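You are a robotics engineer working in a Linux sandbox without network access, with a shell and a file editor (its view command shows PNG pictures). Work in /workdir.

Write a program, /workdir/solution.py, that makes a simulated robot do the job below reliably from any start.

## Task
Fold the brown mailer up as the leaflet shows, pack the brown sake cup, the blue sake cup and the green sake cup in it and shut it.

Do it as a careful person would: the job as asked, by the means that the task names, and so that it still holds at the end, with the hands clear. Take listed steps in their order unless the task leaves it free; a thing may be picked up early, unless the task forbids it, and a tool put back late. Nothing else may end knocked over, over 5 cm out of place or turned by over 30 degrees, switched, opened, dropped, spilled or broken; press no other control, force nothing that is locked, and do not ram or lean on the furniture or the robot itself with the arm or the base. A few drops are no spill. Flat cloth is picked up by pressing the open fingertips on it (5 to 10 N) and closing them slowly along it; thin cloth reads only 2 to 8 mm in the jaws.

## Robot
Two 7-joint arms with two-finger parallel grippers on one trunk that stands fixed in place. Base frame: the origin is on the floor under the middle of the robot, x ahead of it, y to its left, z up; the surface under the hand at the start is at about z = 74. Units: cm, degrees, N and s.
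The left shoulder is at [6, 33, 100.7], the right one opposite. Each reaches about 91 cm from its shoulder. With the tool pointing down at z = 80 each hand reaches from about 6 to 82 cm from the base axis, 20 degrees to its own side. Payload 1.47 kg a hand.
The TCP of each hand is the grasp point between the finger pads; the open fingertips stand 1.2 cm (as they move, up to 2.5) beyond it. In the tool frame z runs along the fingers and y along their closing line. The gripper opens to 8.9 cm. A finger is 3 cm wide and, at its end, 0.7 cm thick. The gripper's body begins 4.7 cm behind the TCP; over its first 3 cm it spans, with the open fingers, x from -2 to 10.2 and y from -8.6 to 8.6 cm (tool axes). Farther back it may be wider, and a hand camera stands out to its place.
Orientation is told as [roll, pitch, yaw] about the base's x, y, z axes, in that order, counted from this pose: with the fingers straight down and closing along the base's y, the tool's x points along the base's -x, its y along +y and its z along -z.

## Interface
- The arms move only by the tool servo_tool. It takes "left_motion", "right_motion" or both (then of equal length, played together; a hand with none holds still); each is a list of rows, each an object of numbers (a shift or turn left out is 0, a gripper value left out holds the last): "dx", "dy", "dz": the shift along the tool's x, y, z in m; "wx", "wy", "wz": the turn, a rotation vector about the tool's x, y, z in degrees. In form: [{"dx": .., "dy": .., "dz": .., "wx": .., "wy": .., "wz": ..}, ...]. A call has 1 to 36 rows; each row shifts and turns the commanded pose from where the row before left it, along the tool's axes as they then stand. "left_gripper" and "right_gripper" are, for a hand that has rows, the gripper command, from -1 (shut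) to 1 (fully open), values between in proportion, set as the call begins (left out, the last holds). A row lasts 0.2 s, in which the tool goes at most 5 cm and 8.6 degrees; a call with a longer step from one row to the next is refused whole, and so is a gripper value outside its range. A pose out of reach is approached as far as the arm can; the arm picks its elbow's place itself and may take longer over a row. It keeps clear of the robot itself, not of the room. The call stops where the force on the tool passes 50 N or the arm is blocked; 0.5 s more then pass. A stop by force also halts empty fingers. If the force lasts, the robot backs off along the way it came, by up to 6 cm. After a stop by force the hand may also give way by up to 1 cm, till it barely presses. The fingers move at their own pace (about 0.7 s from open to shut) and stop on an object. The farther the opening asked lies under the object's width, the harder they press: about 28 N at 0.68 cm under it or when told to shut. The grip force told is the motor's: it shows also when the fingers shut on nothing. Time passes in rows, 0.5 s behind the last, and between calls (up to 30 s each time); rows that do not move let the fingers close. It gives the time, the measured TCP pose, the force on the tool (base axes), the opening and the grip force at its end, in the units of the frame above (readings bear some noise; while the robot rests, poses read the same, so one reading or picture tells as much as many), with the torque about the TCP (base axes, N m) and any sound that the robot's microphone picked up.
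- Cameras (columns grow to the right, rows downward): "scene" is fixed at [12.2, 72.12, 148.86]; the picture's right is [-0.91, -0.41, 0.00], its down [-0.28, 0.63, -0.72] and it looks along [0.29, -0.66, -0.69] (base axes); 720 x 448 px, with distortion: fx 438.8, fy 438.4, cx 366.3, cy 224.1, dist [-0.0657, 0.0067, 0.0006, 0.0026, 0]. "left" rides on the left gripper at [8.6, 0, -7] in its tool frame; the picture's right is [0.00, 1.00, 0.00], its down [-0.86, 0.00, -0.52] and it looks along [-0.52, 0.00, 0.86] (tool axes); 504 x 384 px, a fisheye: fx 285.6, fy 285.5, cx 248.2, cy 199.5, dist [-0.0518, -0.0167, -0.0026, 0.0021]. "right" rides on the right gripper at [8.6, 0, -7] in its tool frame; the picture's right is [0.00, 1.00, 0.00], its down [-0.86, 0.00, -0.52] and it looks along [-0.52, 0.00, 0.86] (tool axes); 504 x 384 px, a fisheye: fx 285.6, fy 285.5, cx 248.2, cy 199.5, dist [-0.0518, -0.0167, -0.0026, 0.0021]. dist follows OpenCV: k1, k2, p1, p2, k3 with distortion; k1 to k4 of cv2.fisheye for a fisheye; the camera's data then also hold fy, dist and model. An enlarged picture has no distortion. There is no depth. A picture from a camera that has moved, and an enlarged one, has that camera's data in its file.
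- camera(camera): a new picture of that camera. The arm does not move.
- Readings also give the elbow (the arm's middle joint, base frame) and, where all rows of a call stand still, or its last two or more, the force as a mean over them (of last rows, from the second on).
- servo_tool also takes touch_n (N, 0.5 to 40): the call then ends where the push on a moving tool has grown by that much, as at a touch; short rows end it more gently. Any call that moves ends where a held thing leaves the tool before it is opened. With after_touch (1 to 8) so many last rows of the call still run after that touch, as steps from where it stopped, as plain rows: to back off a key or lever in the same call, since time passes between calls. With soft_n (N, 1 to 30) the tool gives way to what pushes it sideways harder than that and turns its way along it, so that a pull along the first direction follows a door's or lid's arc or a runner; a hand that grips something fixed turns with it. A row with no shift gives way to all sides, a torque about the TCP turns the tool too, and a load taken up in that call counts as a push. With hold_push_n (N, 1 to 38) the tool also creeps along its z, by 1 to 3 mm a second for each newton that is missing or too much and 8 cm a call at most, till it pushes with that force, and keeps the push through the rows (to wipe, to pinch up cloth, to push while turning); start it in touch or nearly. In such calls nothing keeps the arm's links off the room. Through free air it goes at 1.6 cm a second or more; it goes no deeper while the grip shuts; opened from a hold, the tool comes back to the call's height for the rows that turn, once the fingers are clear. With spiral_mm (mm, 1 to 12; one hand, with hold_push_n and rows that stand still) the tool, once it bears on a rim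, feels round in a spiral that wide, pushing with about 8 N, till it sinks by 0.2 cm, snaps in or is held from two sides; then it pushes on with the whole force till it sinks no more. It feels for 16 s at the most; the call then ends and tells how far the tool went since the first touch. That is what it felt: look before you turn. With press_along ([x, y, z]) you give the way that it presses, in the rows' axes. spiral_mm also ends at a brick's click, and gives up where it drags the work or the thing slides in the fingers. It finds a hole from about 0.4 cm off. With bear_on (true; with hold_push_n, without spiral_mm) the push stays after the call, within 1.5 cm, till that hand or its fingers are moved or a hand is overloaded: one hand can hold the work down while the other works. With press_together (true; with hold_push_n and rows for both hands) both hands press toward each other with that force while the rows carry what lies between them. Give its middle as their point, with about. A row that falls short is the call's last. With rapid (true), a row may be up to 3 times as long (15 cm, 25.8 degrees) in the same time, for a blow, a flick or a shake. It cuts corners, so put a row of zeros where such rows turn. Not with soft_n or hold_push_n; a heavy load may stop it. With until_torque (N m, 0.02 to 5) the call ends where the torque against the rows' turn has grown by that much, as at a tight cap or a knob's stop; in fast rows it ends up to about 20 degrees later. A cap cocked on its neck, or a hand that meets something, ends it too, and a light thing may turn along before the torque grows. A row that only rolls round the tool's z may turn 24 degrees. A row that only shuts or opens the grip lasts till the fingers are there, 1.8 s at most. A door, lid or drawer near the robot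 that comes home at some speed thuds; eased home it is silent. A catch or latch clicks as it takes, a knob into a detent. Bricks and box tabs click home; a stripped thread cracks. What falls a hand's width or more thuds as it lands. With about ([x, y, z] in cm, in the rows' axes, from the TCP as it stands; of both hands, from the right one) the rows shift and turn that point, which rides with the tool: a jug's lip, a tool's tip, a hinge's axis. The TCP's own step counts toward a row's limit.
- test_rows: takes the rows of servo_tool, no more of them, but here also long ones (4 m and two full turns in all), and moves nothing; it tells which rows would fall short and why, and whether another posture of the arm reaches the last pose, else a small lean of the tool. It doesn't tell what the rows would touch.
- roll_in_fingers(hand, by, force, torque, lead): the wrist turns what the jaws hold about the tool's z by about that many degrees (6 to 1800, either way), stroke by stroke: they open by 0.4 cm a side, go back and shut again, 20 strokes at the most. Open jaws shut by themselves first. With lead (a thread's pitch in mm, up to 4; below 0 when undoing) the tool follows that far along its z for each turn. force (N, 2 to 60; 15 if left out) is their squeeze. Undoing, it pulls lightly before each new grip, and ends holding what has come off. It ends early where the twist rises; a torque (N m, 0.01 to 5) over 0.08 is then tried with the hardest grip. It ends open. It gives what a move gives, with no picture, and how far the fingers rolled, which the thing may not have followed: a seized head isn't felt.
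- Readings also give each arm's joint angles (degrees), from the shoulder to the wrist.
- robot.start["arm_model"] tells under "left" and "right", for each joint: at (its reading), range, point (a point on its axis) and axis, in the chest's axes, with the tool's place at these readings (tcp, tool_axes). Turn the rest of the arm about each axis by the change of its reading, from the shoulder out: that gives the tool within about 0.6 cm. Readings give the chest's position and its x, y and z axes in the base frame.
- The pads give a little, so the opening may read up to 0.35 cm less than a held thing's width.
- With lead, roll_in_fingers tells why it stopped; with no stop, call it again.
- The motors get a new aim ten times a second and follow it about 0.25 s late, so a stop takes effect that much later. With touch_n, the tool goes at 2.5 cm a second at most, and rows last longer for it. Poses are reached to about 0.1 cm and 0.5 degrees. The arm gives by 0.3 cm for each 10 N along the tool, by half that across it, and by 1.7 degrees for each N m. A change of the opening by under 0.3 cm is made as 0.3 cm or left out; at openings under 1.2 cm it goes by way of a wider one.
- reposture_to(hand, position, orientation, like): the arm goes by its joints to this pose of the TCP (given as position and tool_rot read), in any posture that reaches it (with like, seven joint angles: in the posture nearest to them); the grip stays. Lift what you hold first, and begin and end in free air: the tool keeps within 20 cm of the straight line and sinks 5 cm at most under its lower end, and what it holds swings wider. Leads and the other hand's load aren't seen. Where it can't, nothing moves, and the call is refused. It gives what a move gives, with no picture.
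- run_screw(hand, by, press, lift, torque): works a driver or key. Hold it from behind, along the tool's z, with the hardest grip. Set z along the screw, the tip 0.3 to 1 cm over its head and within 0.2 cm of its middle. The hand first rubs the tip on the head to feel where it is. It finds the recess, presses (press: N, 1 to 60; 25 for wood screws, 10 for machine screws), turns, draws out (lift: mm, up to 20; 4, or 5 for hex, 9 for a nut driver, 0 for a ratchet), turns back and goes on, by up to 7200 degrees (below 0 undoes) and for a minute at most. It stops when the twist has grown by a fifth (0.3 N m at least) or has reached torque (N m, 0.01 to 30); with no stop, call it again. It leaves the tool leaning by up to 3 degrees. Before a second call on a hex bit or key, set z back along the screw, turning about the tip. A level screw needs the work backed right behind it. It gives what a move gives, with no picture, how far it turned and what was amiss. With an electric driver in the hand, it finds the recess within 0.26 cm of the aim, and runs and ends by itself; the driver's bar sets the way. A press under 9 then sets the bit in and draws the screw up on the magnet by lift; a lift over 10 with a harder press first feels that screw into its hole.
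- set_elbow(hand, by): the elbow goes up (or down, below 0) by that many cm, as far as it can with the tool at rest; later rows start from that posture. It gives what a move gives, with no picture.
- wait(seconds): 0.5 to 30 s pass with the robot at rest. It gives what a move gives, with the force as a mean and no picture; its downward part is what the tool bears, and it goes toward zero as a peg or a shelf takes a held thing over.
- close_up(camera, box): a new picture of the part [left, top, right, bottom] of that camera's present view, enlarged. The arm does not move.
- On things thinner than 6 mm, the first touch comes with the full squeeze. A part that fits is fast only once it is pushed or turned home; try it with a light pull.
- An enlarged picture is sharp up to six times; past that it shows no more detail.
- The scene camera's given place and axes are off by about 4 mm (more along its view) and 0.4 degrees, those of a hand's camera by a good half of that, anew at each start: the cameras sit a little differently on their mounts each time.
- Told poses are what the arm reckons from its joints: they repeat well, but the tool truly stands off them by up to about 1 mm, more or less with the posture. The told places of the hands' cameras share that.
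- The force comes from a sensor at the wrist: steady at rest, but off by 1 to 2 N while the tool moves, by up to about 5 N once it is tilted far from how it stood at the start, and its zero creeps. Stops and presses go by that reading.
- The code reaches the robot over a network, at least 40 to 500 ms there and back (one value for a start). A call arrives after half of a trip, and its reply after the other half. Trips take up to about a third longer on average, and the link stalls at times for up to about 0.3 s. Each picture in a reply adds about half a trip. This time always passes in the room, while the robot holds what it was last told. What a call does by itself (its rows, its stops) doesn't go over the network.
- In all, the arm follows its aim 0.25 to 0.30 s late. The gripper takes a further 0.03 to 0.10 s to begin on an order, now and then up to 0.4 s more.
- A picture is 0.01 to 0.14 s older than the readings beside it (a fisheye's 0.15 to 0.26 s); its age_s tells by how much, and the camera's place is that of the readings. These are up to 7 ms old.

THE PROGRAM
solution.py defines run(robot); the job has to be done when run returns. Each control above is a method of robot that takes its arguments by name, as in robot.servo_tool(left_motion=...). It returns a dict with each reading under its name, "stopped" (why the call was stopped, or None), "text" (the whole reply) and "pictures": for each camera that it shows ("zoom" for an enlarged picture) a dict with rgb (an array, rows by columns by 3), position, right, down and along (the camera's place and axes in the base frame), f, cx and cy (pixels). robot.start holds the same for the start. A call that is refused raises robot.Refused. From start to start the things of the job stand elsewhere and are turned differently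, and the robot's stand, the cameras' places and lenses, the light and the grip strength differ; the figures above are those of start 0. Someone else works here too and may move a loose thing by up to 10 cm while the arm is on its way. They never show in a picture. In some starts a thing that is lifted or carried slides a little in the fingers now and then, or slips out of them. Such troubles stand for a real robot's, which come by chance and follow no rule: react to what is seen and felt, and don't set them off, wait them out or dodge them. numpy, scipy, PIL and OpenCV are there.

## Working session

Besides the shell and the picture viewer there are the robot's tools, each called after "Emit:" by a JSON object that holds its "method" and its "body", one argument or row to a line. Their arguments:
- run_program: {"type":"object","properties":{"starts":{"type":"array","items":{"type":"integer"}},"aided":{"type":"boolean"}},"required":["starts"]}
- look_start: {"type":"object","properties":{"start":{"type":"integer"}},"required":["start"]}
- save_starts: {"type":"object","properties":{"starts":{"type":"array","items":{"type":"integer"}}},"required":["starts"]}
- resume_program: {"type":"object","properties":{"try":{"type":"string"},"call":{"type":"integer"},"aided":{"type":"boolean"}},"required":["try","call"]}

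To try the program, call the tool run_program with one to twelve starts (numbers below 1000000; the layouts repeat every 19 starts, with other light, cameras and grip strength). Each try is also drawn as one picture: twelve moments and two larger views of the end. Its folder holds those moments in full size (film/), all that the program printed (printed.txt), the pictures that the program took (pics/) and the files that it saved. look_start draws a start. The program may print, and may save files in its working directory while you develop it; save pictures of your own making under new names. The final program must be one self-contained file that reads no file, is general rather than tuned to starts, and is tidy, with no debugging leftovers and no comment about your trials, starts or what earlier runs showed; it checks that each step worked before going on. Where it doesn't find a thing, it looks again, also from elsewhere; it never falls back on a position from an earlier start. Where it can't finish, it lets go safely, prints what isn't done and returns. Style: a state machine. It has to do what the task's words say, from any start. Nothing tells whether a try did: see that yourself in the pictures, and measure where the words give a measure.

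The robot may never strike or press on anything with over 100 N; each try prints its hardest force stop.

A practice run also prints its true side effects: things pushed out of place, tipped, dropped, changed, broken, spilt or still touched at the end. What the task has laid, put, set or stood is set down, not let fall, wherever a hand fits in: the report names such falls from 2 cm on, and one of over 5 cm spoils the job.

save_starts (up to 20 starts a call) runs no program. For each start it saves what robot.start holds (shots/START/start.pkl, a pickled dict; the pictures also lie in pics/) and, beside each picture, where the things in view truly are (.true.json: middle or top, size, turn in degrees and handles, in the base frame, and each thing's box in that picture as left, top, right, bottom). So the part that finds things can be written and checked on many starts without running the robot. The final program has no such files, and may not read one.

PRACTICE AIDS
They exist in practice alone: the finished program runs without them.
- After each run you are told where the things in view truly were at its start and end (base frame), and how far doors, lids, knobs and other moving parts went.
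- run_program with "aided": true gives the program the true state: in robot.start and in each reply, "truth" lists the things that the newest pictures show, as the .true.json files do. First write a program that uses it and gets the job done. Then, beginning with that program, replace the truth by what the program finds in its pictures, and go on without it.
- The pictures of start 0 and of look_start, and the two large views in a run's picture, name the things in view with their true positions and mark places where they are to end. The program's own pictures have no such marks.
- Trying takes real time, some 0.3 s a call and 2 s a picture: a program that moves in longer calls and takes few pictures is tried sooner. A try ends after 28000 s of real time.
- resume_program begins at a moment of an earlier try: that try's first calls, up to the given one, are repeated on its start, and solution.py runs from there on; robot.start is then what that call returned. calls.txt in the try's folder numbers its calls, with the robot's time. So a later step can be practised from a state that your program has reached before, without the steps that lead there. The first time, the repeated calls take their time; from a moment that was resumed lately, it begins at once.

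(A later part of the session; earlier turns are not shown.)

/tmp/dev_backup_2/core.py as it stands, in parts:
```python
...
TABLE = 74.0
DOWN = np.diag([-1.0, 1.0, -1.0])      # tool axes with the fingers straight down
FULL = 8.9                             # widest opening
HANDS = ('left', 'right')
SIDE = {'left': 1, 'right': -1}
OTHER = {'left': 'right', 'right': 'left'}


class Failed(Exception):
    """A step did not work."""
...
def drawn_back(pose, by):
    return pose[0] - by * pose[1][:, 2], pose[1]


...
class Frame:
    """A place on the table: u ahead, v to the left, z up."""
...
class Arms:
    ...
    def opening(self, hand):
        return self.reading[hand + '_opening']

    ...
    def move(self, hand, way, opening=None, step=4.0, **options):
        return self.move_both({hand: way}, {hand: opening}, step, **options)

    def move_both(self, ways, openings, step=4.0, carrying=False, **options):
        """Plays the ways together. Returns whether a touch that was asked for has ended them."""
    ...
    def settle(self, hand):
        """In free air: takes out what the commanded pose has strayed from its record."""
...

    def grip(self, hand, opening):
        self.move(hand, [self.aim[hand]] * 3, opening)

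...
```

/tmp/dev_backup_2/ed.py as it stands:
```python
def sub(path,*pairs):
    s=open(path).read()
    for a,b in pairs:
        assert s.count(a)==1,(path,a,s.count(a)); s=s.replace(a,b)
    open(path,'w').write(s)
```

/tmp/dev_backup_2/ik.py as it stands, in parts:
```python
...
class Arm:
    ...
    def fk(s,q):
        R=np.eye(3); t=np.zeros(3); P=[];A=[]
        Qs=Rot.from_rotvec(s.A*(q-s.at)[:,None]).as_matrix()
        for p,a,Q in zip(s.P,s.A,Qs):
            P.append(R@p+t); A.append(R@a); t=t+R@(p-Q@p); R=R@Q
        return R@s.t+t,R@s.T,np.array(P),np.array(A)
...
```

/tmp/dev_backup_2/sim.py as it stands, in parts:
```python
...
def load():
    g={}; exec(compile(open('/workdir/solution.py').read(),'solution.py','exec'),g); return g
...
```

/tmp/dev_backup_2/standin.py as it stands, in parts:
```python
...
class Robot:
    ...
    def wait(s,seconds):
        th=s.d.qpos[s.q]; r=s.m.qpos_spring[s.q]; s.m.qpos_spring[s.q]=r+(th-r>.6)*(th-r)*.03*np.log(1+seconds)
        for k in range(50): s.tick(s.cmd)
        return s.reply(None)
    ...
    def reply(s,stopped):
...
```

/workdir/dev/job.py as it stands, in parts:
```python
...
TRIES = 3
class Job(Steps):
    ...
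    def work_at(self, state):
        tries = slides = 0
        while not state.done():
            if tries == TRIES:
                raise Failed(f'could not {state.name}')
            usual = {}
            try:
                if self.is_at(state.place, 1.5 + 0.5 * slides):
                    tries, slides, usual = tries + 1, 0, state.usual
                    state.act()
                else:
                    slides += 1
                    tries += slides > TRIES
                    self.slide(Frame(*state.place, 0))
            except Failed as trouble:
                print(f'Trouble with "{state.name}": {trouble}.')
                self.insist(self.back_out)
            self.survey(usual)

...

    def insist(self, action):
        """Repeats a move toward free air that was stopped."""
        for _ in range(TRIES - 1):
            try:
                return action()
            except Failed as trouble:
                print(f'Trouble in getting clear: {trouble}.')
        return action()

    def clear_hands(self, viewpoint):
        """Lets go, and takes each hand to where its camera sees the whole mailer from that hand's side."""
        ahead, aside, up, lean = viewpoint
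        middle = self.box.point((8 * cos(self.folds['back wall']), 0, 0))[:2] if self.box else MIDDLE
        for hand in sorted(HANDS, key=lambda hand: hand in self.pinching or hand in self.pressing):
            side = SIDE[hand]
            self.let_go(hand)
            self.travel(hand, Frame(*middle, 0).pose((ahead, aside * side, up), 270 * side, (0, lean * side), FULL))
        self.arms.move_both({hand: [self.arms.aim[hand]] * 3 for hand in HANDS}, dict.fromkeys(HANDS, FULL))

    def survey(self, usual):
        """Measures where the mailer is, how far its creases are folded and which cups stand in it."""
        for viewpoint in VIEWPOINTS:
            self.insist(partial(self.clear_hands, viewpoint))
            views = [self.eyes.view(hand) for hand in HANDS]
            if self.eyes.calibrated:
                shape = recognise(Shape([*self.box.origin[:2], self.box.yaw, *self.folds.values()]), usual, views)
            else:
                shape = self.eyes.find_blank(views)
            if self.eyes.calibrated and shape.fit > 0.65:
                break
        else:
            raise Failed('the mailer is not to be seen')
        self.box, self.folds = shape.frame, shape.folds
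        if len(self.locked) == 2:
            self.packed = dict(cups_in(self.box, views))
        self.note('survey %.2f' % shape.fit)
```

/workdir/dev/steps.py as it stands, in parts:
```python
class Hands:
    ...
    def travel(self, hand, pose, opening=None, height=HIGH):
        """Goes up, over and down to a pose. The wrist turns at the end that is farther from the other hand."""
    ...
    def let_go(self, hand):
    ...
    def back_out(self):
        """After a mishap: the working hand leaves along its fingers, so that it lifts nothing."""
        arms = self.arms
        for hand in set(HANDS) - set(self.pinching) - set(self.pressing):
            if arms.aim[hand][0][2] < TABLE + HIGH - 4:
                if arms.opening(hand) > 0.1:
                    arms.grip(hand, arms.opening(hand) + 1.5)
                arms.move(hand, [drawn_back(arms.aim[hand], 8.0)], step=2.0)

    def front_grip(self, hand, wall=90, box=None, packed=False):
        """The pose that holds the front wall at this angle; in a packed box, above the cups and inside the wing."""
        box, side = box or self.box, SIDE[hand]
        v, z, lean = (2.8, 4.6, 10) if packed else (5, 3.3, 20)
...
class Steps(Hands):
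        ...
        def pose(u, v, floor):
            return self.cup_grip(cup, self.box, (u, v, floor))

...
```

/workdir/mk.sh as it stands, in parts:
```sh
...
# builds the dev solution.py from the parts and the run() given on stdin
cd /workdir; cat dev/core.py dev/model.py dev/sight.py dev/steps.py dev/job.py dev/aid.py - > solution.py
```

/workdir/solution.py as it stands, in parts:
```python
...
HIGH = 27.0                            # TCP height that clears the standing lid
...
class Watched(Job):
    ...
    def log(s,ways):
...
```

```bash
cd /workdir && sed -n 330,600p dev/steps.py
```

```text
        For the first side the other hand keeps the back wall square, so that its ear is not in the way."""
        arms, holder, tip = self.arms, OTHER[hand], partial(self.straddle_side, hand)
        if self.folds[hand + ' wall top'] + self.folds[hand + ' inner wall'] < 60:
            near = (22.5, 6.5), (19.5, 7.0), (16.5, 9.2), (13.3, 10.3), (11.8, 10.4)
            over = (10.5, 10.5), (8, 9.8), (6.0, 8.3)
            spread = (7.9, 8.3, 2.1), (10.0, 8.3, 4.2), (12.1, 8.3, 6.3), (11.8, 5.3, 6.3), (11.0, 4.8, 5.5)
        else:                          # it has been rolled and has sprung back, so it lies over the ears
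            near = (16.5, 6.0, 5.3, 35), (15.3, 3.9, 5.3, 35), (12.2, 4.9, 5.3, 30)
            over, spread = [(10.3, 5.0, 5.3, 25)], [(10.3, 4.8, 5.3)]
        if self.locked:
            self.hold_front(holder)
        else:
            self.hold_lid(holder, min(self.folds['back wall'], 83), 83)
        self.travel(hand, tip(*near[0]), (*near[0], 0.0)[2])
        arms.move(hand, [tip(*point) for point in near[1:]], step=1.0)
        if not self.locked:
            arms.move(holder, [self.lid_grip(holder, wall) for wall in (85, 87.5, 90)])
        arms.move(hand, [tip(*point) for point in over], step=1.0)
        self.note('roll 1')
        for point in (*spread, (10.3, 4.1, 4.7), (10.05, 3.4, 3.9), (10.05, 1.5, 3.9)):
            arms.move(hand, [tip(*point)] * 2, point[2], step=0.7)
        self.dwell(30)

    def seat_tab(self, hand):
        """Squeezes the rolled wall flat, then pinches it anew and draws the inner wall down until its tab clicks."""
        arms, clicks, tip = self.arms, self.arms.clicks, partial(self.straddle_side, hand)
        for z, opening in ((1.6, 3.0), (1.9, 2.3), (2.2, 1.6)):
            arms.move(hand, [tip(10.05, z, opening)] * 2, opening, step=0.7)
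        arms.move(hand, [tip(9.95, 2.3, 0.95)] * 3, 0.0)
        self.note('squeezed')
        for opening in (0.8, 0.0, 0.5, 0.0):
            arms.grip(hand, 2.0)
            arms.move(hand, [tip(10.5, 2.5, 2.0)], step=0.7)
            self.note('opened')
            arms.move(hand, [tip(9.95, 2.5, 0.95)] * 3, opening)
            for z in sweep(1.6, -0.2, 0.3):
                if arms.clicks == clicks and np.linalg.norm(arms.force(hand)) < 40:
                    arms.move(hand, [tip(9.95, z, 0.95)], step=0.3)
            self.note('tab drawn')
            arms.move(hand, [arms.pose(hand)], step=1.0)
            if arms.clicks > clicks:
                break
        arms.grip(hand, 3.0)
        self.note('roll open')
        arms.move(hand, [tip(9.95, 3.0, 0.95), tip(9.95, 9.5, 0.95)])

    def lock_side(self, hand):
        """Rolls a side wall and presses its tab home in the slot. A wall that stands rolled is only pressed again."""
        def tip(z):
            return self.box.pose((-0.5, 9.3 * SIDE[hand], z), 0, (-16, 0))

        arms, clicks = self.arms, self.arms.clicks
        rolled = self.folds[hand + ' outer wall'] > 83 and self.folds[hand + ' inner wall'] > 70
        if rolled:
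            self.travel(hand, tip(10), 0.0)
        else:
            self.roll_side(hand)
            self.seat_tab(hand)
        arms.move(hand, [tip(8.5)] * 2, 0.0)
        for depth in (5.8, 5.2):
            arms.move(hand, [tip(7.2), tip(depth)], step=0.3, touch_n=30.0)
            self.note('top pressed')
            if arms.clicks > clicks:
                break
        arms.move(hand, [tip(7.5), tip(10)])
        if arms.clicks == clicks and not rolled:
            raise Failed(f'the {hand} inner wall did not click home')
        self.locked.add(hand)

    @staticmethod
    def cup_grip(cup, frame, foot):
        """The pose that holds a cup with its foot at this point of the frame, leaning away from the lid."""
        return frame.pose(vec(*foot) + (-0.3, 0, CUP_HEIGHT - 1.5), 0, (-18, 0), cup.width)

    @staticmethod
    def room(cup, frame, opening, others):
        """The least gap, up to 0.3 cm, that a cup at the frame's origin and the fingers leave to other cups."""
        gaps = [0.3]
        for other, place in others.items():
            u, v, _ = frame.local(place)
            gaps.append(np.hypot(u, v) - (cup.width + other.width) / 2)
            gaps.append(np.hypot(max(abs(u + 0.6) - 1.7, 0), max(abs(v) - opening / 2 - 0.9, 0)) - other.width / 2)
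        return min(gaps)

    def find_cup(self, cup):
        """Looks down on the table to the right of the mailer. Returns the places of the cups there, and the view."""
        for x, y, z in ((44, -22, 24), (37, -28, 30), (54, -26, 30), (44, -14, 34)):
            self.travel('right', Frame(x, y, 0).pose((0, 0, z), -30, (12, -6), FULL), FULL)
            view = self.eyes.view('right')
            spots = {other: spot_cup(other, view, 0.5, Frame(x, y - 8, 0), (22, 18)) for other in CUPS}
            places = {other: fit_cup(other, [view], spot)[0] for other, (spot, share) in spots.items() if share > 0.65}
            if cup in places:
                return places, view
        raise Failed(f'the {cup.name} cup is not to be seen')

    def reach_cup(self, cup):
        """Brings the open fingers over a cup, and sees that it is still there. Returns the pose that holds it."""
        def grip(place):
            return self.cup_grip(cup, Frame(*place[:2], yaw), (0, 0, place[2]))

        for _ in range(3):
            others, overview = self.find_cup(cup)
            place, opening = others.pop(cup), cup.width + 3.0
            yaws = sorted(CUP_YAWS, key=lambda yaw: -self.room(cup, Frame(*place[:2], yaw), opening + 1.0, others))
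            yaw = yaws[(self.missed - 1) % len(yaws)]
            self.travel('right', raised(grip(place), 3.5), opening, height=14)
            closer, share = fit_cup(cup, [overview, self.eyes.view('right')], place)
            self.note('cup seen %s %s %.2f yaw %d' % (np.round(place, 1), np.round(closer, 1), share, yaw))
            if share > 0.7 and np.linalg.norm(closer[:2] - place[:2]) < 1.0:
                return grip(closer)
        raise Failed(f'the {cup.name} cup is not where it was seen')

    def holds(self, cup):
        return abs(self.arms.opening('right') + 0.1 - cup.width) < 0.4

    def pick_cup(self, cup):
        self.missed += 1
        pose = self.reach_cup(cup)
        self.arms.move('right', [raised(pose, 3.5)])
        if self.arms.move('right', [pose], step=1.5, touch_n=4.0):
            raise Failed(f'the fingers met something on their way to the {cup.name} cup')
        self.arms.grip('right', 0.0)
        if not self.holds(cup):
            raise Failed(f'the {cup.name} cup is not between the fingers')
        self.missed = 0
        return pose

    def free_place(self, cup):
        """The cup's own place in the mailer, unless a packed cup has strayed there."""
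        def room(place):
            frame = Frame(*self.box.point((*place, 0))[:2], self.box.yaw)
            return min(self.room(cup, frame, cup.width + 0.8, self.packed), -0.2)

        return max([cup.place, *((u, v) for u in (1.9, 0.3, -1.3) for v in sweep(-4.2, 4.2, 0.7))], key=room)

    def set_down(self, pose):
        """Lowers the held cup until it stands, which should be at about this pose, and lets go of it."""
        arms = self.arms
        if not arms.move('right', [raised(pose, -0.8)], step=0.25, touch_n=3.0, carrying=True):
            raise Failed('the cup finds no floor')
        self.note('cup down %.2f' % (arms.aim['right'][0][2] - pose[0][2]))
        arms.grip('right', arms.opening('right') + 0.8)
        arms.move('right', [raised(arms.aim['right'], 2.0)], step=1.5)

    def pack(self, cup):
        """Carries a cup over the side wall and sets it down. If it can't be got in, it goes back to where it stood."""
        def pose(u, v, floor):
            return self.cup_grip(cup, self.box, (u, v, floor))

        arms, (u, v) = self.arms, self.free_place(cup)
        home = self.pick_cup(cup)
        over = raised(home, pose(0, 0, 8.5)[0][2] - home[0][2])
        try:
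            arms.move('right', [raised(home, 1.5)], step=1.0, carrying=True)
            arms.move('right', [over, pose(-1.2, -16, 8.5), pose(-1.2, v, 8.5)], step=2.0, carrying=True)
            self.note('over the box')
            way = [pose(min(u, 0), v, 4.6), pose(u, v, CARD + 2.0)]
            if arms.move('right', way, step=2.0, touch_n=8.0, carrying=True):
                raise Failed(f'the {cup.name} cup met something on its way into the mailer')
            self.set_down(pose(u, v, CARD))
        except Failed:
            if self.holds(cup):
                here = arms.aim['right']
                arms.move('right', [raised(here, over[0][2] - here[0][2]), over, raised(home, 2.0)], carrying=True)
                self.set_down(home)
            raise
        arms.move('right', [pose(min(u, 0) - 1, v, 7.0), pose(-4, -6, 12.0)], step=2.0)

    def crease_flap(self):
        """Bends the tuck flap down in front of the held lid."""
        def tip(angle, gap=0.0):
            z, u = 4.2 * heading(-angle) + (HALF + gap) * heading(90 - angle)
            u += BASE_U + 0.7 * np.tanh((90 - angle) / 10)
            return self.box.pose((u, 0, HALF + WALL + LID + z), -270, (np.interp(angle, (100, 150), (0, -18)), 0))

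        self.hold_lid('left', 88, 88)
        self.travel('right', tip(15, 1.0), 0.0)
        self.arms.move('right', [tip(a) for a in sweep(20, 150)], step=1.0)
        self.dwell(2)
        self.arms.move('right', [tip(a) for a in sweep(144, 60)], step=2.0)

    def fold_wing(self, hand):
        """Pushes the wing on this hand's side round its crease, then squeezes it toward the lid."""
        arms, side, holder = self.arms, SIDE[hand], OTHER[hand]

        def tip(inward, v, opening=0.0):
            """The front finger's gripping face this far ahead of the lid."""
            return self.box.pose((BASE_U - inward + opening / 2, side * v, 11.5), 90 * side, (0, 58 * side), opening)

        if self.folds[holder + ' wing'] < 30:
            self.hold_lid(holder, 88, 88)
        else:
            self.hold_front(holder, packed=True)
        self.travel(hand, tip(-3.2, 17), 0.0)
        way = ((-3.2, 12.4), (-1.4, 12.4), (0.5, 12.2), (1.8, 11.3), (2.9, 10.2), (3.1, 9.0), (3.1, 7.2))
        arms.move(hand, [tip(*point) for point in way], step=0.7)
        arms.move(hand, [tip(3.1, 15)], step=2.0)
        arms.move(hand, [tip(2.4, 15, 5.6)] * 3, 5.6)
        arms.move(hand, [tip(2.4, 8.6, 5.6)], step=1.0)
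        for point in ((2.4, 8.4, 4.2), (2.4, 8.0, 2.8), (2.4, 6.4, 2.8), (1.7, 6.0, 2.0), (1.0, 6.0, 1.3)):
            arms.move(hand, [tip(*point)] * 2, point[2], step=0.7)
        self.dwell(3)
        for inward, opening in ((2.0, 2.4), (2.8, 4.0)):
            arms.move(hand, [tip(inward, 6.6, opening)] * 2, opening)
        arms.move(hand, [tip(2.8, 15, 4.0)], step=1.5)

    def shut_lid(self):
        self.hold_rim('left')
        if self.folds['lid'] < 65:
            self.tuck_lid()
        self.press_lid()
        self.let_go('left')

    def tuck_lid(self):
        """One finger swings the lid down while the other bends the tuck flap in behind the front wall."""
        arms = self.arms

        def along(angle, length):
            """The point on a panel's outer face, from its crease; the angle is counted from upright."""
            return length * heading(90 + angle) + HALF * heading(angle)

        def straddle(lid, lean, opening, reach=7.0):
            u, z = vec(BASE_U, WALL + HALF) + along(lid, reach) - opening / 2 * heading(-lean)
            return self.box.pose((u, -1, z), -90, (lean, 0), opening)

        def tuck(lid, flap):
            """Puts the front fingertip where the flap has this angle."""
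            span = along(lid, 7.0) - LID * heading(90 + lid) - along(lid + flap, 3.8)
            lean, opening = -np.degrees(np.arctan2(span[1], span[0])), np.linalg.norm(span)
            arms.move('right', [straddle(lid, lean, opening)] * 2, opening, step=0.5)

        self.travel('right', straddle(-15, 10, FULL, 8), FULL)
        swing = [straddle(lid, np.interp(lid, (-15, 15, 46), (10, 15, 8)), FULL, np.interp(lid, (0, 15), (8, 7)))
                 for lid in sweep(-15, 46, 4)]
        arms.move('right', swing, step=1.0)
        arms.move('right', [straddle(48, 8, 7.0)] * 2, 7.0)
        for lid, flap in ((48, 62), (48, 76), (48, 89), (48, 101), (49, 112), (56, 112), (63, 112)):
            tuck(lid, flap)
        for opening in (4.5, 6.0):
            arms.move('right', [straddle(65, -10, opening)] * 2, opening)
        self.note('flap in')
        swing = [straddle(lid, np.interp(lid, (66, 90), (-8, 5)), 6.0) for lid in sweep(66, 91, 3)]
        arms.move('right', swing, step=0.5)
        arms.move('right', [raised(arms.aim['right'], 4)], step=0.7)

    def press_lid(self):
        def tip(z):
            return self.box.pose((-3.4, -1, z), -90)

        self.travel('right', tip(11.0), 0.0, height=13)
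        self.arms.move('right', [tip(5.9)], step=0.4, touch_n=18.0)
        self.dwell(5)
        self.note('lid pressed')
        self.arms.move('right', [tip(10)], step=0.4)
```

```bash
cd /workdir && cat dev/aid.py dev/jt.py dev/final.py dev/ik.py dev/run.py; ls runs | tail -20
```

```text
import pickle
np.set_printoptions(suppress=True)
def short(n): return ''.join({'left':'L','right':'R','front':'f','back':'b','ear':'e','wall':'','outer':'out','inner':'in','wing':'w'}.get(w,w) for w in n.split())
def true_folds(T): return {n[13:].replace('lid wing','wing').replace('tuck ',''):t['now'] for n,t in T.items() if 'now' in t}
def true_box(T):
    m=T.get('brown mailer'); return m and Frame(m['centre'][0],m['centre'][1],(m['yaw']+270)%360-180)
def true_cups(L): return {c:vec(*t['centre']) for t in L if 'cup' in t['name'] for c in CUPS if abs(sorted(t['size'])[1]-c.width)<.15}
def arm_line(m,q):
    R=np.eye(3); t=np.zeros(3); P=[]; A=[]
    for p,a,d in zip(np.array(m['point']),np.array(m['axis']),np.array(q)-m['at']):
        Q=turn(*a/np.linalg.norm(a)*d); P.append(R@p+t); A.append(R@a); t=t+R@(p-Q@p); R=R@Q
    tcp=R@m['tcp']+t; K=[P[0]-[0,0,26],P[0],P[2],P[3],P[4]+A[4]*((P[3]-P[4])@A[4]),P[4],P[6],P[6]+(tcp-P[6])*.4]
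    return np.vstack([np.linspace(a,b,12) for a,b in zip(K,K[1:])])
class Spy:
    """records the truth beside each picture"""
    def __init__(s,r): s.r=r; s.truth=[]; s.saved=[]
    def __getattr__(s,n): return getattr(s.r,n)
    def camera(s,camera):
        r=s.r.camera(camera=camera); s.truth+=r.get('truth',[]); s.saved.append((camera,r['pictures'][camera]['position'],r.get('truth',[]))); return r
class Watched(Job):
    """the real job, with a log"""
    clear=(99,); verbose=False; notes=(); count=0; detail=False
    def __init__(s,robot):
        s.local=s.detail="touch" in vars(robot); super().__init__(robot if s.local else Spy(robot)); s.arms.log=s.log; s.note=s.dev_note; s.shown={}; s.looks=[]; s.joints=[]; s.file=open('log.txt','w') if not s.local else None; s.cups=true_cups(robot.start.get('truth',[])); s.worst=[1,0]
    def say(s,*a,always=False):
        if s.file: print(*a,file=s.file,flush=True)
        if s.detail or always: print(*a)
    def dev_note(s,tag):
        if tag.startswith('survey'):
            L,s.robot.truth=s.robot.truth,[]; T={t['name']:t for t in L}; b=true_box(T); F=true_folds(T)
            s.looks.append(dict(kind='survey',state=s.states[0].name,at=[x[:2] for x in s.robot.saved],truth=L,box=(*s.box.origin[:2],s.box.yaw),folds=dict(s.folds),mounts=s.eyes.mounts,greys=s.eyes.greys)); s.robot.saved=[]; pickle.dump(s.looks,open('looks.pkl','wb')); pickle.dump(s.joints,open('joints.pkl','wb'))
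            N={k:v for k,v in s.folds.items() if abs(v-s.shown.get(k,0))>6}; s.shown.update(N); e=np.linalg.norm(b.origin-s.box.origin) if b else 0
            s.worst=[min(s.worst[0],float(tag[7:])),max(s.worst[1],e)]
            s.say('%.0fs'%s.arms.reading['time_s'],'(%.1f %.1f %.0f)'%(*s.box.origin[:2],s.box.yaw),'q'+tag[9:],'e%.1f'%e if e>.2 else '',' '.join('%s=%.0f'%(short(k),v)+('(%.0f)'%F[k] if k in F else '') for k,v in N.items()),' '.join('%s(%.1f %.1f)'%(c.name[:2],*s.box.local(p)[:2]) for c,p in s.packed.items()) if 'pack' in s.states[0].name else '','arms %.1f %s'%s.clear if s.clear[0]<15 else ''); s.clear=(99,)
        elif tag.startswith('lift'):
            if tag not in('lift 0 True False','lift 1 True True') and not(tag.startswith('lift edge') and abs(float(tag.split()[2]))<.25): s.say('  ',tag)
        elif tag in('top pressed','tab drawn'): s.say('  ',tag,'F %.0f %.0f g %.0f %.0f c%d'%(s.arms.force('left')[2],s.arms.force('right')[2],s.arms.reading['left_finger_force'],s.arms.reading['right_finger_force'],s.arms.clicks))
        elif tag.startswith('cup'): s.say('  ',tag,*([np.round(p,1) for c,p in true_cups(s.robot.truth).items() if c.name in s.states[0].name] if 'seen' in tag and not s.local else []))
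        elif tag in s.notes:
            for h in HANDS: s.robot.camera(camera=h)
            if s.local: s.robot.report(); s.robot.frames.append(s.robot.d.qpos.copy())
    def log(s,ways):
        A=s.arms; L=A.reading
        P,Q=[arm_line(s.robot.start['arm_model'][h],L[h+'_joint angles']) for h in HANDS]; D=np.linalg.norm(P[:,None]-Q,axis=2); i,k=np.unravel_index(D.argmin(),D.shape)
        s.joints.append((L['time_s'],s.states[0].name if s.states else '',D.min(),L['left_joint angles'],L['right_joint angles'],L['left_position'],L['right_position']))
        s.clear=min(s.clear,(round(D.min(),1),'t%.0f L%d R%d'%(L['time_s'],i//12,k//12)))
        snd=[l for l in L['text'].split('\n') if 'heard' in l]
        if snd: s.say('  ',L['time_s'],snd[0][-40:],always='click' not in snd[0])
        for h,w in ways.items():
            p,R=A.pose(h); e=np.linalg.norm(p-w[-1][0]); ea=np.degrees(Rot.from_matrix(R.T@w[-1][1]).magnitude()); st=L['stopped'] or ''
            line=(' ',h[0],L['time_s'],np.round(s.box.local(p+R[:,2]*tip_length(A.opening(h))),1) if s.box else p,'F',np.round(A.force(h)),'e%.1f/%.0f'%(e,ea),'o',A.opening(h),st[:110])
            if s.verbose or s.count<8 and ((st and 'was asked' not in st and ('left the tool' not in st or 'pack' in s.states[0].name)) or (e>2.5 and not st) or ea>4):
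                s.count+=not s.verbose; s.say(*line,always=True)
            elif s.file: print(*line,file=s.file,flush=True)
class Local(Watched):
    """stand-in: truth instead of pictures"""
    def survey(s,usual):
        s.clear_hands(VIEWPOINTS[0]); L=s.robot.camera('left')['truth']; T={t['name']:t for t in L}; s.box=true_box(T); F=true_folds(T); s.folds.update({k:v+(8 if v>60 and k!='lid' else 0) for k,v in F.items()})
        s.packed={c:p for c,p in true_cups(L).items() if np.all(np.abs(s.box.local(p))<(5,9,4))}
        N={k:v for k,v in F.items() if abs(v-s.shown.get(k,0))>2.5}; s.shown.update(N)
        print('S %.0fs'%s.arms.reading['time_s'],'(%.1f %.1f %.0f)'%(*s.box.origin[:2],s.box.yaw),' '.join('%s=%.0f'%(short(k),v) for k,v in N.items()),'arms %.1f %s'%s.clear if s.clear[0]<16 else ''); s.clear=(99,); s.robot.report(); s.robot.frames.append(s.robot.d.qpos.copy())
    def reach_cup(s,cup):
        p=true_cups(s.robot.camera('left')['truth'])[cup]; pose=s.cup_grip(cup,Frame(*p[:2],-45),(0,0,p[2]-TABLE-1.9))
        s.travel('right',Frame(44,-22,0).pose((0,0,24),-30,(12,-6),FULL),FULL); s.travel('right',raised(pose,4.2),cup.width+3,height=14); return pose
import pickle,sys,numpy as np,itertools
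R=np.array([[-175,175],[-116,118],[-175,175],[-3,181],[-175,175],[-95,178],[-175,175.]])
for d in sys.argv[1:]:
    J=pickle.load(open(d+'/joints.pkl','rb'))
    for name,g in itertools.groupby(J,key=lambda j:j[1]):
        g=list(g); out=[name[:22].ljust(22),'gap %.1f'%min(j[2] for j in g)]
        for k in (3,4):
            Q=np.array([j[k] for j in g]); m=np.minimum(Q-R[:,0],R[:,1]-Q).min(0)
            out.append(' '.join('%d'%x for x in Q[-1])+' ('+' '.join('J%d:%d'%(i+1,m[i]) for i in range(7) if m[i]<15)+')')
        print(' | '.join(out))
"""builds the final solution.py from the parts, without the logging hooks"""
import ast, re
HEAD = '''"""Folds a mailer up from its flat blank, packs three sake cups in it and shuts it.

The job is a state machine (class Job). After every action both hands let go and look at the mailer.
A model of its panels is fitted to the two pictures, and what is measured decides what is done next.
Lengths are in cm, angles in degrees and forces in N.
"""
'''
TAIL = '''

def run(robot):
    Job(robot).run()
'''
text = ''.join(open(f'dev/{n}.py').read() for n in ('core', 'model', 'sight', 'steps', 'job'))
lines = [l for l in text.split('\n') if not re.search(r'self\.note\b|self\.log = None|if self\.log:', l)]
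text = HEAD + '\n'.join(lines).rstrip('\n') + '\n' + TAIL
open('solution.py', 'w').write(text)
tree = ast.parse(text)
words = re.findall(r'[A-Za-z_]\w*', text)
names = {n.name for n in ast.walk(tree) if isinstance(n, (ast.FunctionDef, ast.ClassDef))}
names |= {n.id for n in ast.walk(tree) if isinstance(n, ast.Name) and isinstance(n.ctx, ast.Store)}
names |= {n.attr for n in ast.walk(tree) if isinstance(n, ast.Attribute) and isinstance(n.ctx, ast.Store)}
names |= {a.asname or a.name for n in ast.walk(tree) if isinstance(n, (ast.Import, ast.ImportFrom)) for a in n.names}
print('once only:', sorted(n for n in names if words.count(n) < 2))
for f in ast.walk(tree):
    if isinstance(f, ast.FunctionDef):
        st = {n.id for n in ast.walk(f) if isinstance(n, ast.Name) and isinstance(n.ctx, ast.Store)} | {a.arg for a in f.args.args}
        ld = {n.id for n in ast.walk(f) if isinstance(n, ast.Name) and isinstance(n.ctx, ast.Load)}
        if st - ld - {'_', 'self'}: print('unused in', f.name, st - ld - {'_', 'self'})
print('long:', [(i + 1, len(l)) for i, l in enumerate(text.split('\n')) if len(l) > 120])
print(len(text.split('\n')), 'lines')
import numpy as np,pickle
from scipy.spatial.transform import Rotation as Rot
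M=pickle.load(open('/workdir/shots/0/start.pkl','rb'))['arm_model']
class Arm:
    def __init__(s,h):
        m=M['left' if h=='l' else 'right']; s.at=np.radians(m['at']); s.q=s.at.copy(); s.lo,s.hi=np.radians(m['range']).T
        s.P=np.array(m['point'])+[0,0,100.7]; s.A=np.array(m['axis']); s.A/=np.linalg.norm(s.A,axis=1)[:,None]; s.t=np.array(m['tcp'])+[0,0,100.7]; s.T=np.array(m['tool_axes']).T
    def fk(s,q):
        R=np.eye(3); t=np.zeros(3); P=[];A=[]
        Qs=Rot.from_rotvec(s.A*(q-s.at)[:,None]).as_matrix()
        for p,a,Q in zip(s.P,s.A,Qs):
            P.append(R@p+t); A.append(R@a); t=t+R@(p-Q@p); R=R@Q
        return R@s.t+t,R@s.T,np.array(P),np.array(A)
    def go(s,p,R):
        for i in range(14):
            x,Q,P,A=s.fk(s.q); e=np.r_[(p-x)/30,Rot.from_matrix(R@Q.T).as_rotvec()]
            J=np.vstack([np.cross(A,x-P).T/30,A.T]); Ji=J.T@np.linalg.inv(J@J.T+1e-4*np.eye(6))
            g=np.clip((s.lo+.35-s.q)/.35,0,2)-np.clip((s.q-s.hi+.35)/.35,0,2); g[2]-=.1*s.q[2]
            dq=Ji@e+(np.eye(7)-Ji@J)@g*(.06 if i<8 else 0); s.q=np.clip(s.q+dq*min(1,.3/(abs(dq).max()+1e-9)),s.lo,s.hi)
        s.elbow=P[3]; return np.linalg.norm(e[:3])*30+np.linalg.norm(e[3:])*15
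def run(robot):
    j=(Local if 'touch' in vars(robot) else Watched)(robot); j.run(); j.say('end %.0fs fit %.2f err %.2f'%(j.arms.reading['time_s'],*j.worst),always=True)
039_start105
039_start110
039_start113
040_start1001
040_start2017
040_start3042
040_start4100
041_start2017
041_start3042
042_start2017
043_start2017
044_start2017
045_start2017
046_start2017
047_start2017
048_start2017
049_start2017
050_start2017
051_start3042
051_start4100
```

```bash
cd /workdir && python3 dev/jt.py runs/051_start4100 runs/051_start3042; python3 -c "
import pickle,numpy as np
np.set_printoptions(precision=2,suppress=True)
M=pickle.load(open('shots/0/start.pkl','rb'))['arm_model']
for h in M:
    print(h); 
    for k,v in M[h].items(): print(' ',k,np.array(v).tolist())
"; grep -n "def " dev/standin.py; ls runs/039_start105 runs/040_start1001; head -5 runs/040_start1001/calls.txt
```

```text
fold up the front wall | gap 10.9 | -39 -24 25 124 23 82 69 () | -77 11 119 111 0 64 131 ()
lift the tuck flap     | gap 14.8 | -45 -26 29 124 25 84 67 (J7:13) | -76 11 119 111 0 64 132 ()
fold up the back wall  | gap 17.5 | -130 34 135 125 -10 77 101 () | -81 9 122 111 2 64 130 ()
fold in the left ears  | gap 26.3 | -142 29 138 124 -5 78 91 () | -69 2 111 107 8 64 129 ()
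fold in the right ears | gap 26.3 | -141 29 138 124 -5 78 91 () | -72 1 114 106 9 64 128 ()
raise the right outer  | gap 26.8 | -111 51 124 122 -28 86 113 (J4:14) | -68 2 110 106 9 64 128 ()
lock the right inner w | gap 25.1 | -114 49 124 122 -25 85 111 () | -47 7 92 106 2 64 133 ()
raise the left outer w | gap 26.4 | -104 35 127 122 -15 74 121 () | -81 30 119 118 -16 69 135 ()
lock the left inner wa | gap 15.7 | -111 29 131 122 -9 73 115 () | -82 28 120 117 -15 69 133 ()
pack the brown cup     | gap 26.6 | -118 39 138 130 -12 75 119 () | -66 52 121 121 -37 79 156 ()
pack the blue cup      | gap 19.6 | -117 39 138 130 -12 75 119 () | -60 61 121 121 -44 84 161 (J7:13)
pack the green cup     | gap 22.8 | -117 39 138 130 -12 75 119 () | -60 61 121 120 -44 85 162 (J7:13)
fold the tuck flap     | gap 18.3 | -118 38 139 130 -11 74 118 () | -75 43 123 122 -27 73 148 (J7:0)
fold the right wing    | gap 32.1 | -118 37 138 129 -11 74 117 () | -99 25 136 123 -7 67 131 ()
fold the left wing     | gap 23.4 | -126 34 144 129 -6 73 113 () | -97 26 135 123 -8 67 132 ()
shut the lid           | gap 17.4 | -124 35 142 130 -8 73 114 () | -96 27 135 123 -9 67 132 ()
fold up the front wall | gap 14.5 | -92 -56 52 121 51 109 42 () | 47 -7 -9 113 11 65 123 ()
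left
  at [32.21, -6.39, -2.71, 110.61, -0.34, 75.8, -150.34]
  range [[-175.0, 175.0], [-116.0, 118.0], [-175.0, 175.0], [-3.0, 181.0], [-175.0, 175.0], [-95.0, 178.0], [-175.0, 175.0]]
  point [[6.0, 33.0, 0.0], [6.0, 33.0, 0.0], [3.24, 34.74, 29.12], [7.78, 32.17, 29.7], [38.33, 14.87, 28.79], [38.33, 14.87, 28.79], [44.94, 11.13, 19.09]]
  axis [[0.0, 0.0, -1.0], [0.533, 0.8461, 0.0], [0.0942, -0.0593, -0.9938], [0.4926, 0.8702, -0.0053], [-0.8429, 0.4786, 0.2458], [0.4939, 0.8695, 0.0005], [0.0002, -0.0007, 1.0]]
  slides [False, False, False, False, False, False, False]
  tcp [44.93, 11.14, 4.11]
  tool_axes [[-1.0, -0.0011, 0.0002], [-0.0011, 1.0, 0.0007], [-0.0002, 0.0007, -1.0]]
right
  at [76.97, -36.72, -43.71, 121.59, -24.47, 87.05, -139.19]
  range [[-175.0, 175.0], [-116.0, 118.0], [-175.0, 175.0], [-3.0, 181.0], [-175.0, 175.0], [-95.0, 178.0], [-175.0, 175.0]]
  point [[6.0, -33.0, 0.0], [6.0, -33.0, 0.0], [2.05, -50.07, 23.49], [6.27, -47.92, 25.75], [34.51, -27.73, 31.03], [34.51, -27.73, 31.03], [40.26, -22.77, 21.33]]
  axis [[0.0, 0.0, 1.0], [-0.9743, 0.2254, 0.0], [-0.1348, -0.5825, 0.8015], [-0.5794, 0.7025, 0.4132], [0.7553, 0.6533, -0.0517], [-0.6542, 0.7563, -0.0006], [0.0002, -0.0006, -1.0]]
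  slides [False, False, False, False, False, False, False]
  tcp [40.27, -22.77, 6.35]
  tool_axes [[-1.0, -0.001, -0.0002], [-0.001, 1.0, -0.0006], [0.0002, -0.0006, -1.0]]
6:def f(*a): return ' '.join('%.6g'%(x/100) for x in np.ravel(a))
9:def slab(name,poly,o,rgba='.75 .55 .35 1'):
16:def rect(u0,u1,v0,v1): return [(u0,v0),(u1,v0),(u1,v1),(u0,v1)]
17:def panel(name,o,po,axis,length,poly,kids='',rgba='.75 .55 .35 1'):
20:def blank():
40:def box(n,x,y,z,c='.2 .2 .22 1',cl='hand'):
43:def hull(n,V,c='.2 .2 .22 1'):
45:def tiplen(o): y=o/2-.9; return np.sqrt(5.5**2-y*y)-3.0
46:def hand(h):
58:def xml(ctr,yaw,cups):
76:    def __init__(s,ctr=(35,17),yaw=0,preset={},stiff=1.0):
94:    def tick(s,aim):
114:    def contacts(s):
122:    def servo_tool(s,left_motion=None,right_motion=None,left_gripper=None,right_gripper=None,touch_n=None,hold_push_n=None,press_along=(0,0,1),**kw):
156:    def hand_force(s,h):
158:    def hand_gap(s):
167:    def make_hulls(s):
178:    def wait(s,seconds):
182:    def camera(s,camera): return s.reply(None)
183:    def reply(s,stopped):
193:    def report(s):
195:    def render(s,az,el,at,dist=70,W=330,H=270,fov=32,qpos=None):
216:    def sheet(s,name,poses,views,cols=None,**kw):
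runs/039_start105:
calls.txt
film
film.png
log.txt
looks.pkl
pics
printed.txt
solution.py

runs/040_start1001:
calls.txt
film
film.png
pics
printed.txt
solution.py
1 5.0 s servo_tool
2 10.3 s servo_tool
3 12.0 s servo_tool
4 13.5 s wait
5 14.0 s camera
```

```bash
cd /workdir && cat > tmp/elb.py <<'E'
import sys,pickle,itertools; sys.path.insert(0,'dev')
import numpy as np
from ik import Arm
np.set_printoptions(precision=0,suppress=True,linewidth=200)
A={'l':Arm('l'),'r':Arm('r')}
def swivel(h,q):
    a=A[h]; x,R,P,Ax=a.fk(np.radians(q)); S,E,W=P[0],P[3],P[5]
    n=(W-S)/np.linalg.norm(W-S); up=np.array([0,0,1.])-n*n[2]; up/=np.linalg.norm(up); side=np.cross(up,n)*(1 if h=='l' else -1)
    return np.degrees(np.arctan2((E-S)@side,(E-S)@up)),E
if __name__=='__main__':
  for d in sys.argv[1:]:
    J=pickle.load(open(d+'/joints.pkl','rb'))
    for name,g in itertools.groupby(J,key=lambda j:j[1]):
        g=list(g); out=[name[:22].ljust(22),'gap %.1f'%min(j[2] for j in g)]
        for h,k in (('l',3),('r',4)):
            s=[swivel(h,j[k])[0] for j in g]
            out.append('sw %4d..%4d end %4d %s'%(min(s),max(s),s[-1],swivel(h,g[-1][k])[1]))
        print(' | '.join(out))
E
python3 tmp/elb.py runs/051_start4100 runs/051_start3042
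python3 - <<'E'
import sys,pickle; sys.path.insert(0,'/workdir/tmp'); sys.path.insert(0,'/workdir/dev')
from elb import *
for d in ('051_start4100','051_start3042'):
    J=pickle.load(open('/workdir/runs/'+d+'/joints.pkl','rb'))
    print(d); last=None
    for j in J:
        if j[1]!='fold up the front wall': break
        if last is None or np.abs(np.r_[j[3],j[4]]-last).max()>12:
            print('%.0f'%j[0],'%.1f'%j[2],np.array(j[3]),'%d'%swivel('l',j[3])[0],np.array(j[5]),np.array(j[4]),'%d'%swivel('r',j[4])[0],np.array(j[6])); last=np.r_[j[3],j[4]]
E
```

```text
fold up the front wall | gap 10.9 | sw  -78..  12 end  -14 [  1.  26. 129.] | sw  -27..  54 end   11 [ 11. -35. 130.]
lift the tuck flap     | gap 14.8 | sw  -17..   6 end  -17 [  2.  25. 129.] | sw  -27..  12 end   12 [ 11. -35. 130.]
fold up the back wall  | gap 17.5 | sw  -25..  45 end   33 [  0.  46. 127.] | sw    9..  18 end   10 [ 11. -34. 130.]
fold in the left ears  | gap 26.3 | sw   26..  95 end   26 [ -1.  43. 128.] | sw  -20..   5 end    2 [ 10. -31. 130.]
fold in the right ears | gap 26.3 | sw   12..  26 end   26 [ -0.  42. 128.] | sw    1..  88 end    1 [ 10. -30. 130.]
raise the right outer  | gap 26.8 | sw   12..  59 end   59 [  2.  54. 121.] | sw    1..  65 end    2 [ 10. -30. 130.]
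lock the right inner w | gap 25.1 | sw   56..  71 end   56 [  2.  53. 122.] | sw    2..  60 end    9 [ 12. -32. 130.]
raise the left outer w | gap 26.4 | sw   37..  96 end   37 [  6.  48. 126.] | sw   19..  35 end   34 [ 12. -45. 127.]
lock the left inner wa | gap 15.7 | sw   29..  85 end   29 [  5.  45. 128.] | sw   19..  32 end   32 [ 12. -44. 128.]
pack the brown cup     | gap 26.6 | sw   29..  36 end   36 [  2.  48. 126.] | sw  -15.. 110 end   60 [ 19. -51. 121.]
pack the blue cup      | gap 19.6 | sw   36..  36 end   36 [  2.  48. 126.] | sw   72.. 124 end   72 [ 22. -52. 117.]
pack the green cup     | gap 22.8 | sw   36..  36 end   36 [  2.  48. 126.] | sw   72.. 126 end   72 [ 22. -52. 117.]
fold the tuck flap     | gap 18.3 | sw   35..  50 end   35 [  2.  48. 126.] | sw   25..  72 end   48 [ 15. -49. 124.]
fold the right wing    | gap 32.1 | sw   34..  48 end   34 [  2.  48. 126.] | sw   23..  97 end   23 [  8. -43. 129.]
fold the left wing     | gap 23.4 | sw   27..  98 end   28 [  1.  45. 127.] | sw   -7..  24 end   24 [  8. -43. 129.]
shut the lid           | gap 17.4 | sw    5..  30 end   30 [  1.  46. 127.] | sw   24..  57 end   25 [  8. -43. 128.]
fold up the front wall | gap 14.5 | sw  -76.. -66 end  -66 [ 11.  11. 120.] | sw   -4..  23 end    1 [  8. -32. 130.]
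051_start4100
5 43.1 [-90. -60.  49. 124.  52. 112.  43.] -71 [ 40.  30. 105.] [ -75.   26.   97.  112.  -27.   73. -148.] 30 [ 52. -24.  99.]
10 27.7 [-90. -60.  49. 124.  52. 112.  43.] -71 [ 40.  30. 105.] [-94.  16. 137. 118.  -1.  65. 133.] 13 [ 40.  -2. 105.]
21 18.4 [-101.  -78.   92.  129.   82.   81.   52.] -78 [49. 32. 77.] [-94.  16. 137. 118.  -1.  65. 133.] 13 [ 40.  -2. 105.]
24 11.7 [-101.  -78.   92.  129.   83.   81.   52.] -78 [49. 32. 77.] [-114.  -50.  142.   88.   35.   55.   96.] -27 [55.  5. 77.]
32 10.9 [-93. -78.  93. 132.  84.  80.  45.] -77 [48. 28. 76.] [-101.  -41.  138.  108.   38.   46.  106.] -26 [48.  2. 76.]
37 15.3 [-93. -58.  52. 122.  52. 110.  42.] -68 [ 41.  32. 105.] [-98. -33. 132. 110.  31.  51. 108.] -23 [48.  1. 82.]
39 27.7 [-93. -58.  52. 122.  52. 110.  42.] -68 [ 41.  32. 105.] [-82.  13. 124. 114.  -1.  64. 133.] 13 [ 42.  -1. 105.]
51 20.4 [-93. -58.  52. 122.  52. 110.  42.] -68 [ 42.  32. 105.] [  3.  56.  77. 120. -64.  64. -68.] 54 [22. 13. 80.]
57 21.3 [-10.  23.  32. 126.   0.  63.  24.] 11 [38. 16. 78.] [  3.  56.  77. 120. -64.  64. -68.] 54 [22. 13. 80.]
153 27.1 [-40. -25.  26. 125.  24.  83.  69.] -14 [ 42.  33. 105.] [  1.  53.  78. 117. -60.  65. -74.] 52 [24. 13. 82.]
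159 36.8 [-40. -25.  26. 125.  24.  83.  69.] -14 [ 42.  33. 105.] [-77.  11. 120. 112.   1.  64. 132.] 11 [ 42.   0. 105.]
051_start3042
5 36.1 [-90. -60.  49. 124.  52. 112.  43.] -71 [ 40.  30. 105.] [  82.  -24.  -51.  124.  -20.   73. -140.] 23 [ 43. -17. 101.]
9 26.9 [-90. -60.  49. 124.  52. 112.  43.] -70 [ 40.  30. 105.] [ 46. -11.  -8. 118.  10.  65. 124.] 2 [ 40.  -2. 105.]
19 17.9 [-102.  -77.   93.  128.   81.   79.   40.] -76 [50. 33. 77.] [ 46. -11.  -8. 118.  10.  65. 124.] 2 [ 40.  -2. 105.]
23 14.7 [-102.  -76.   93.  128.   81.   79.   40.] -76 [50. 33. 77.] [ 48.  35.  -8. 103.   7.  43. 127.] -4 [49.  4. 77.]
33 23.9 [-92. -56.  52. 122.  51. 109.  43.] -66 [ 42.  32. 105.] [ 48.  24. -10. 111.   5.  45. 125.] -3 [48.  1. 82.]
36 26.9 [-92. -56.  52. 122.  51. 109.  43.] -66 [ 42.  32. 105.] [ 48.  -7. -10. 113.  11.  66. 124.] 1 [ 41.  -1. 105.]
```

```bash
cd /workdir && cat dev/ed.py && python3 - <<'E'
import sys; sys.path.insert(0,'dev')
from ed import sub
sub('dev/core.py',
("""OTHER = {'left': 'right', 'right': 'left'}
""","""OTHER = {'left': 'right', 'right': 'left'}
ELBOW_OUT = {'left': [-115, 35, 135, 125, -12, 74, 117], 'right': [-85, 22, 124, 117, -8, 67, 132]}   # joint angles
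"""),
("""    def grip(self, hand, opening):
""","""    def reposture(self, hand):
        \"\"\"In free air: brings the elbow, which strays while the wrist turns, back to its own side.\"\"\"
        place, axes = self.aim[hand]
        angles = Rot.from_matrix(axes @ DOWN).as_euler('xyz', degrees=True)
        try:
            self.reading = self.robot.reposture_to(hand=hand, position=place.tolist(), orientation=angles.tolist(),
                                                   like=ELBOW_OUT[hand])
        except self.robot.Refused as refusal:
            print(f'The {hand} arm keeps its posture: {refusal}')
        if self.log: self.log({hand: [self.aim[hand]]})
        self.settle(hand)

    def grip(self, hand, opening):
"""))
sub('dev/job.py',
("""                self.insist(self.back_out)
""","""                self.back_out()
"""),
('''    def insist(self, action):
        """Repeats a move toward free air that was stopped."""
        for _ in range(TRIES - 1):
            try:
                return action()
            except Failed as trouble:
                print(f'Trouble in getting clear: {trouble}.')
        return action()

''',''),
('''        """Lets go, and takes each hand to where its camera sees the whole mailer from that hand's side."""
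''','''        """Lets go, and takes each hand to where its camera sees the whole mailer from that hand's side.
        A hand that is held up tries again after the other one."""
'''),
("""        for hand in sorted(HANDS, key=lambda hand: hand in self.pinching or hand in self.pressing):
            side = SIDE[hand]
            self.let_go(hand)
            self.travel(hand, Frame(*middle, 0).pose((ahead, aside * side, up), 270 * side, (0, lean * side), FULL))
        self.arms.move_both({hand: [self.arms.aim[hand]] * 3 for hand in HANDS}, dict.fromkeys(HANDS, FULL))
""","""        waiting = sorted(HANDS, key=lambda hand: hand in self.pinching or hand in self.pressing)
        for _ in range(2 * TRIES):
            hand = waiting.pop(0)
            side = SIDE[hand]
            try:
                self.let_go(hand)
                self.travel(hand, Frame(*middle, 0).pose((ahead, aside * side, up), 270 * side, (0, lean * side), FULL))
                self.arms.reposture(hand)
            except Failed as trouble:
                print(f'Trouble in getting clear: {trouble}.')
                waiting.append(hand)
            if not waiting:
                self.arms.move_both({hand: [self.arms.aim[hand]] * 3 for hand in HANDS}, dict.fromkeys(HANDS, FULL))
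                return
        raise Failed('the hands do not get clear')
"""),
("self.insist(partial(self.clear_hands, viewpoint))","self.clear_hands(viewpoint)"))
sub('dev/steps.py',
("""            if arms.aim[hand][0][2] < TABLE + HIGH - 4:
                if arms.opening(hand) > 0.1:
                    arms.grip(hand, arms.opening(hand) + 1.5)
                arms.move(hand, [drawn_back(arms.aim[hand], 8.0)], step=2.0)
""","""            if arms.aim[hand][0][2] < TABLE + HIGH - 4:
                try:
                    if arms.opening(hand) > 0.1:
                        arms.grip(hand, arms.opening(hand) + 1.5)
                    arms.move(hand, [drawn_back(arms.aim[hand], 8.0)], step=2.0)
                except Failed as trouble:
                    print(f'Trouble in backing out: {trouble}.')
"""))
sub('dev/standin.py',("    def wait(s,seconds):","    def reposture_to(s,**kw): return s.reply(None)\n    def wait(s,seconds):"))
E
./mk.sh < dev/run.py; python3 -c "import ast;ast.parse(open('solution.py').read())"
```

```text
def sub(path,*pairs):
    s=open(path).read()
    for a,b in pairs:
        assert s.count(a)==1,(path,a,s.count(a)); s=s.replace(a,b)
    open(path,'w').write(s)
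```

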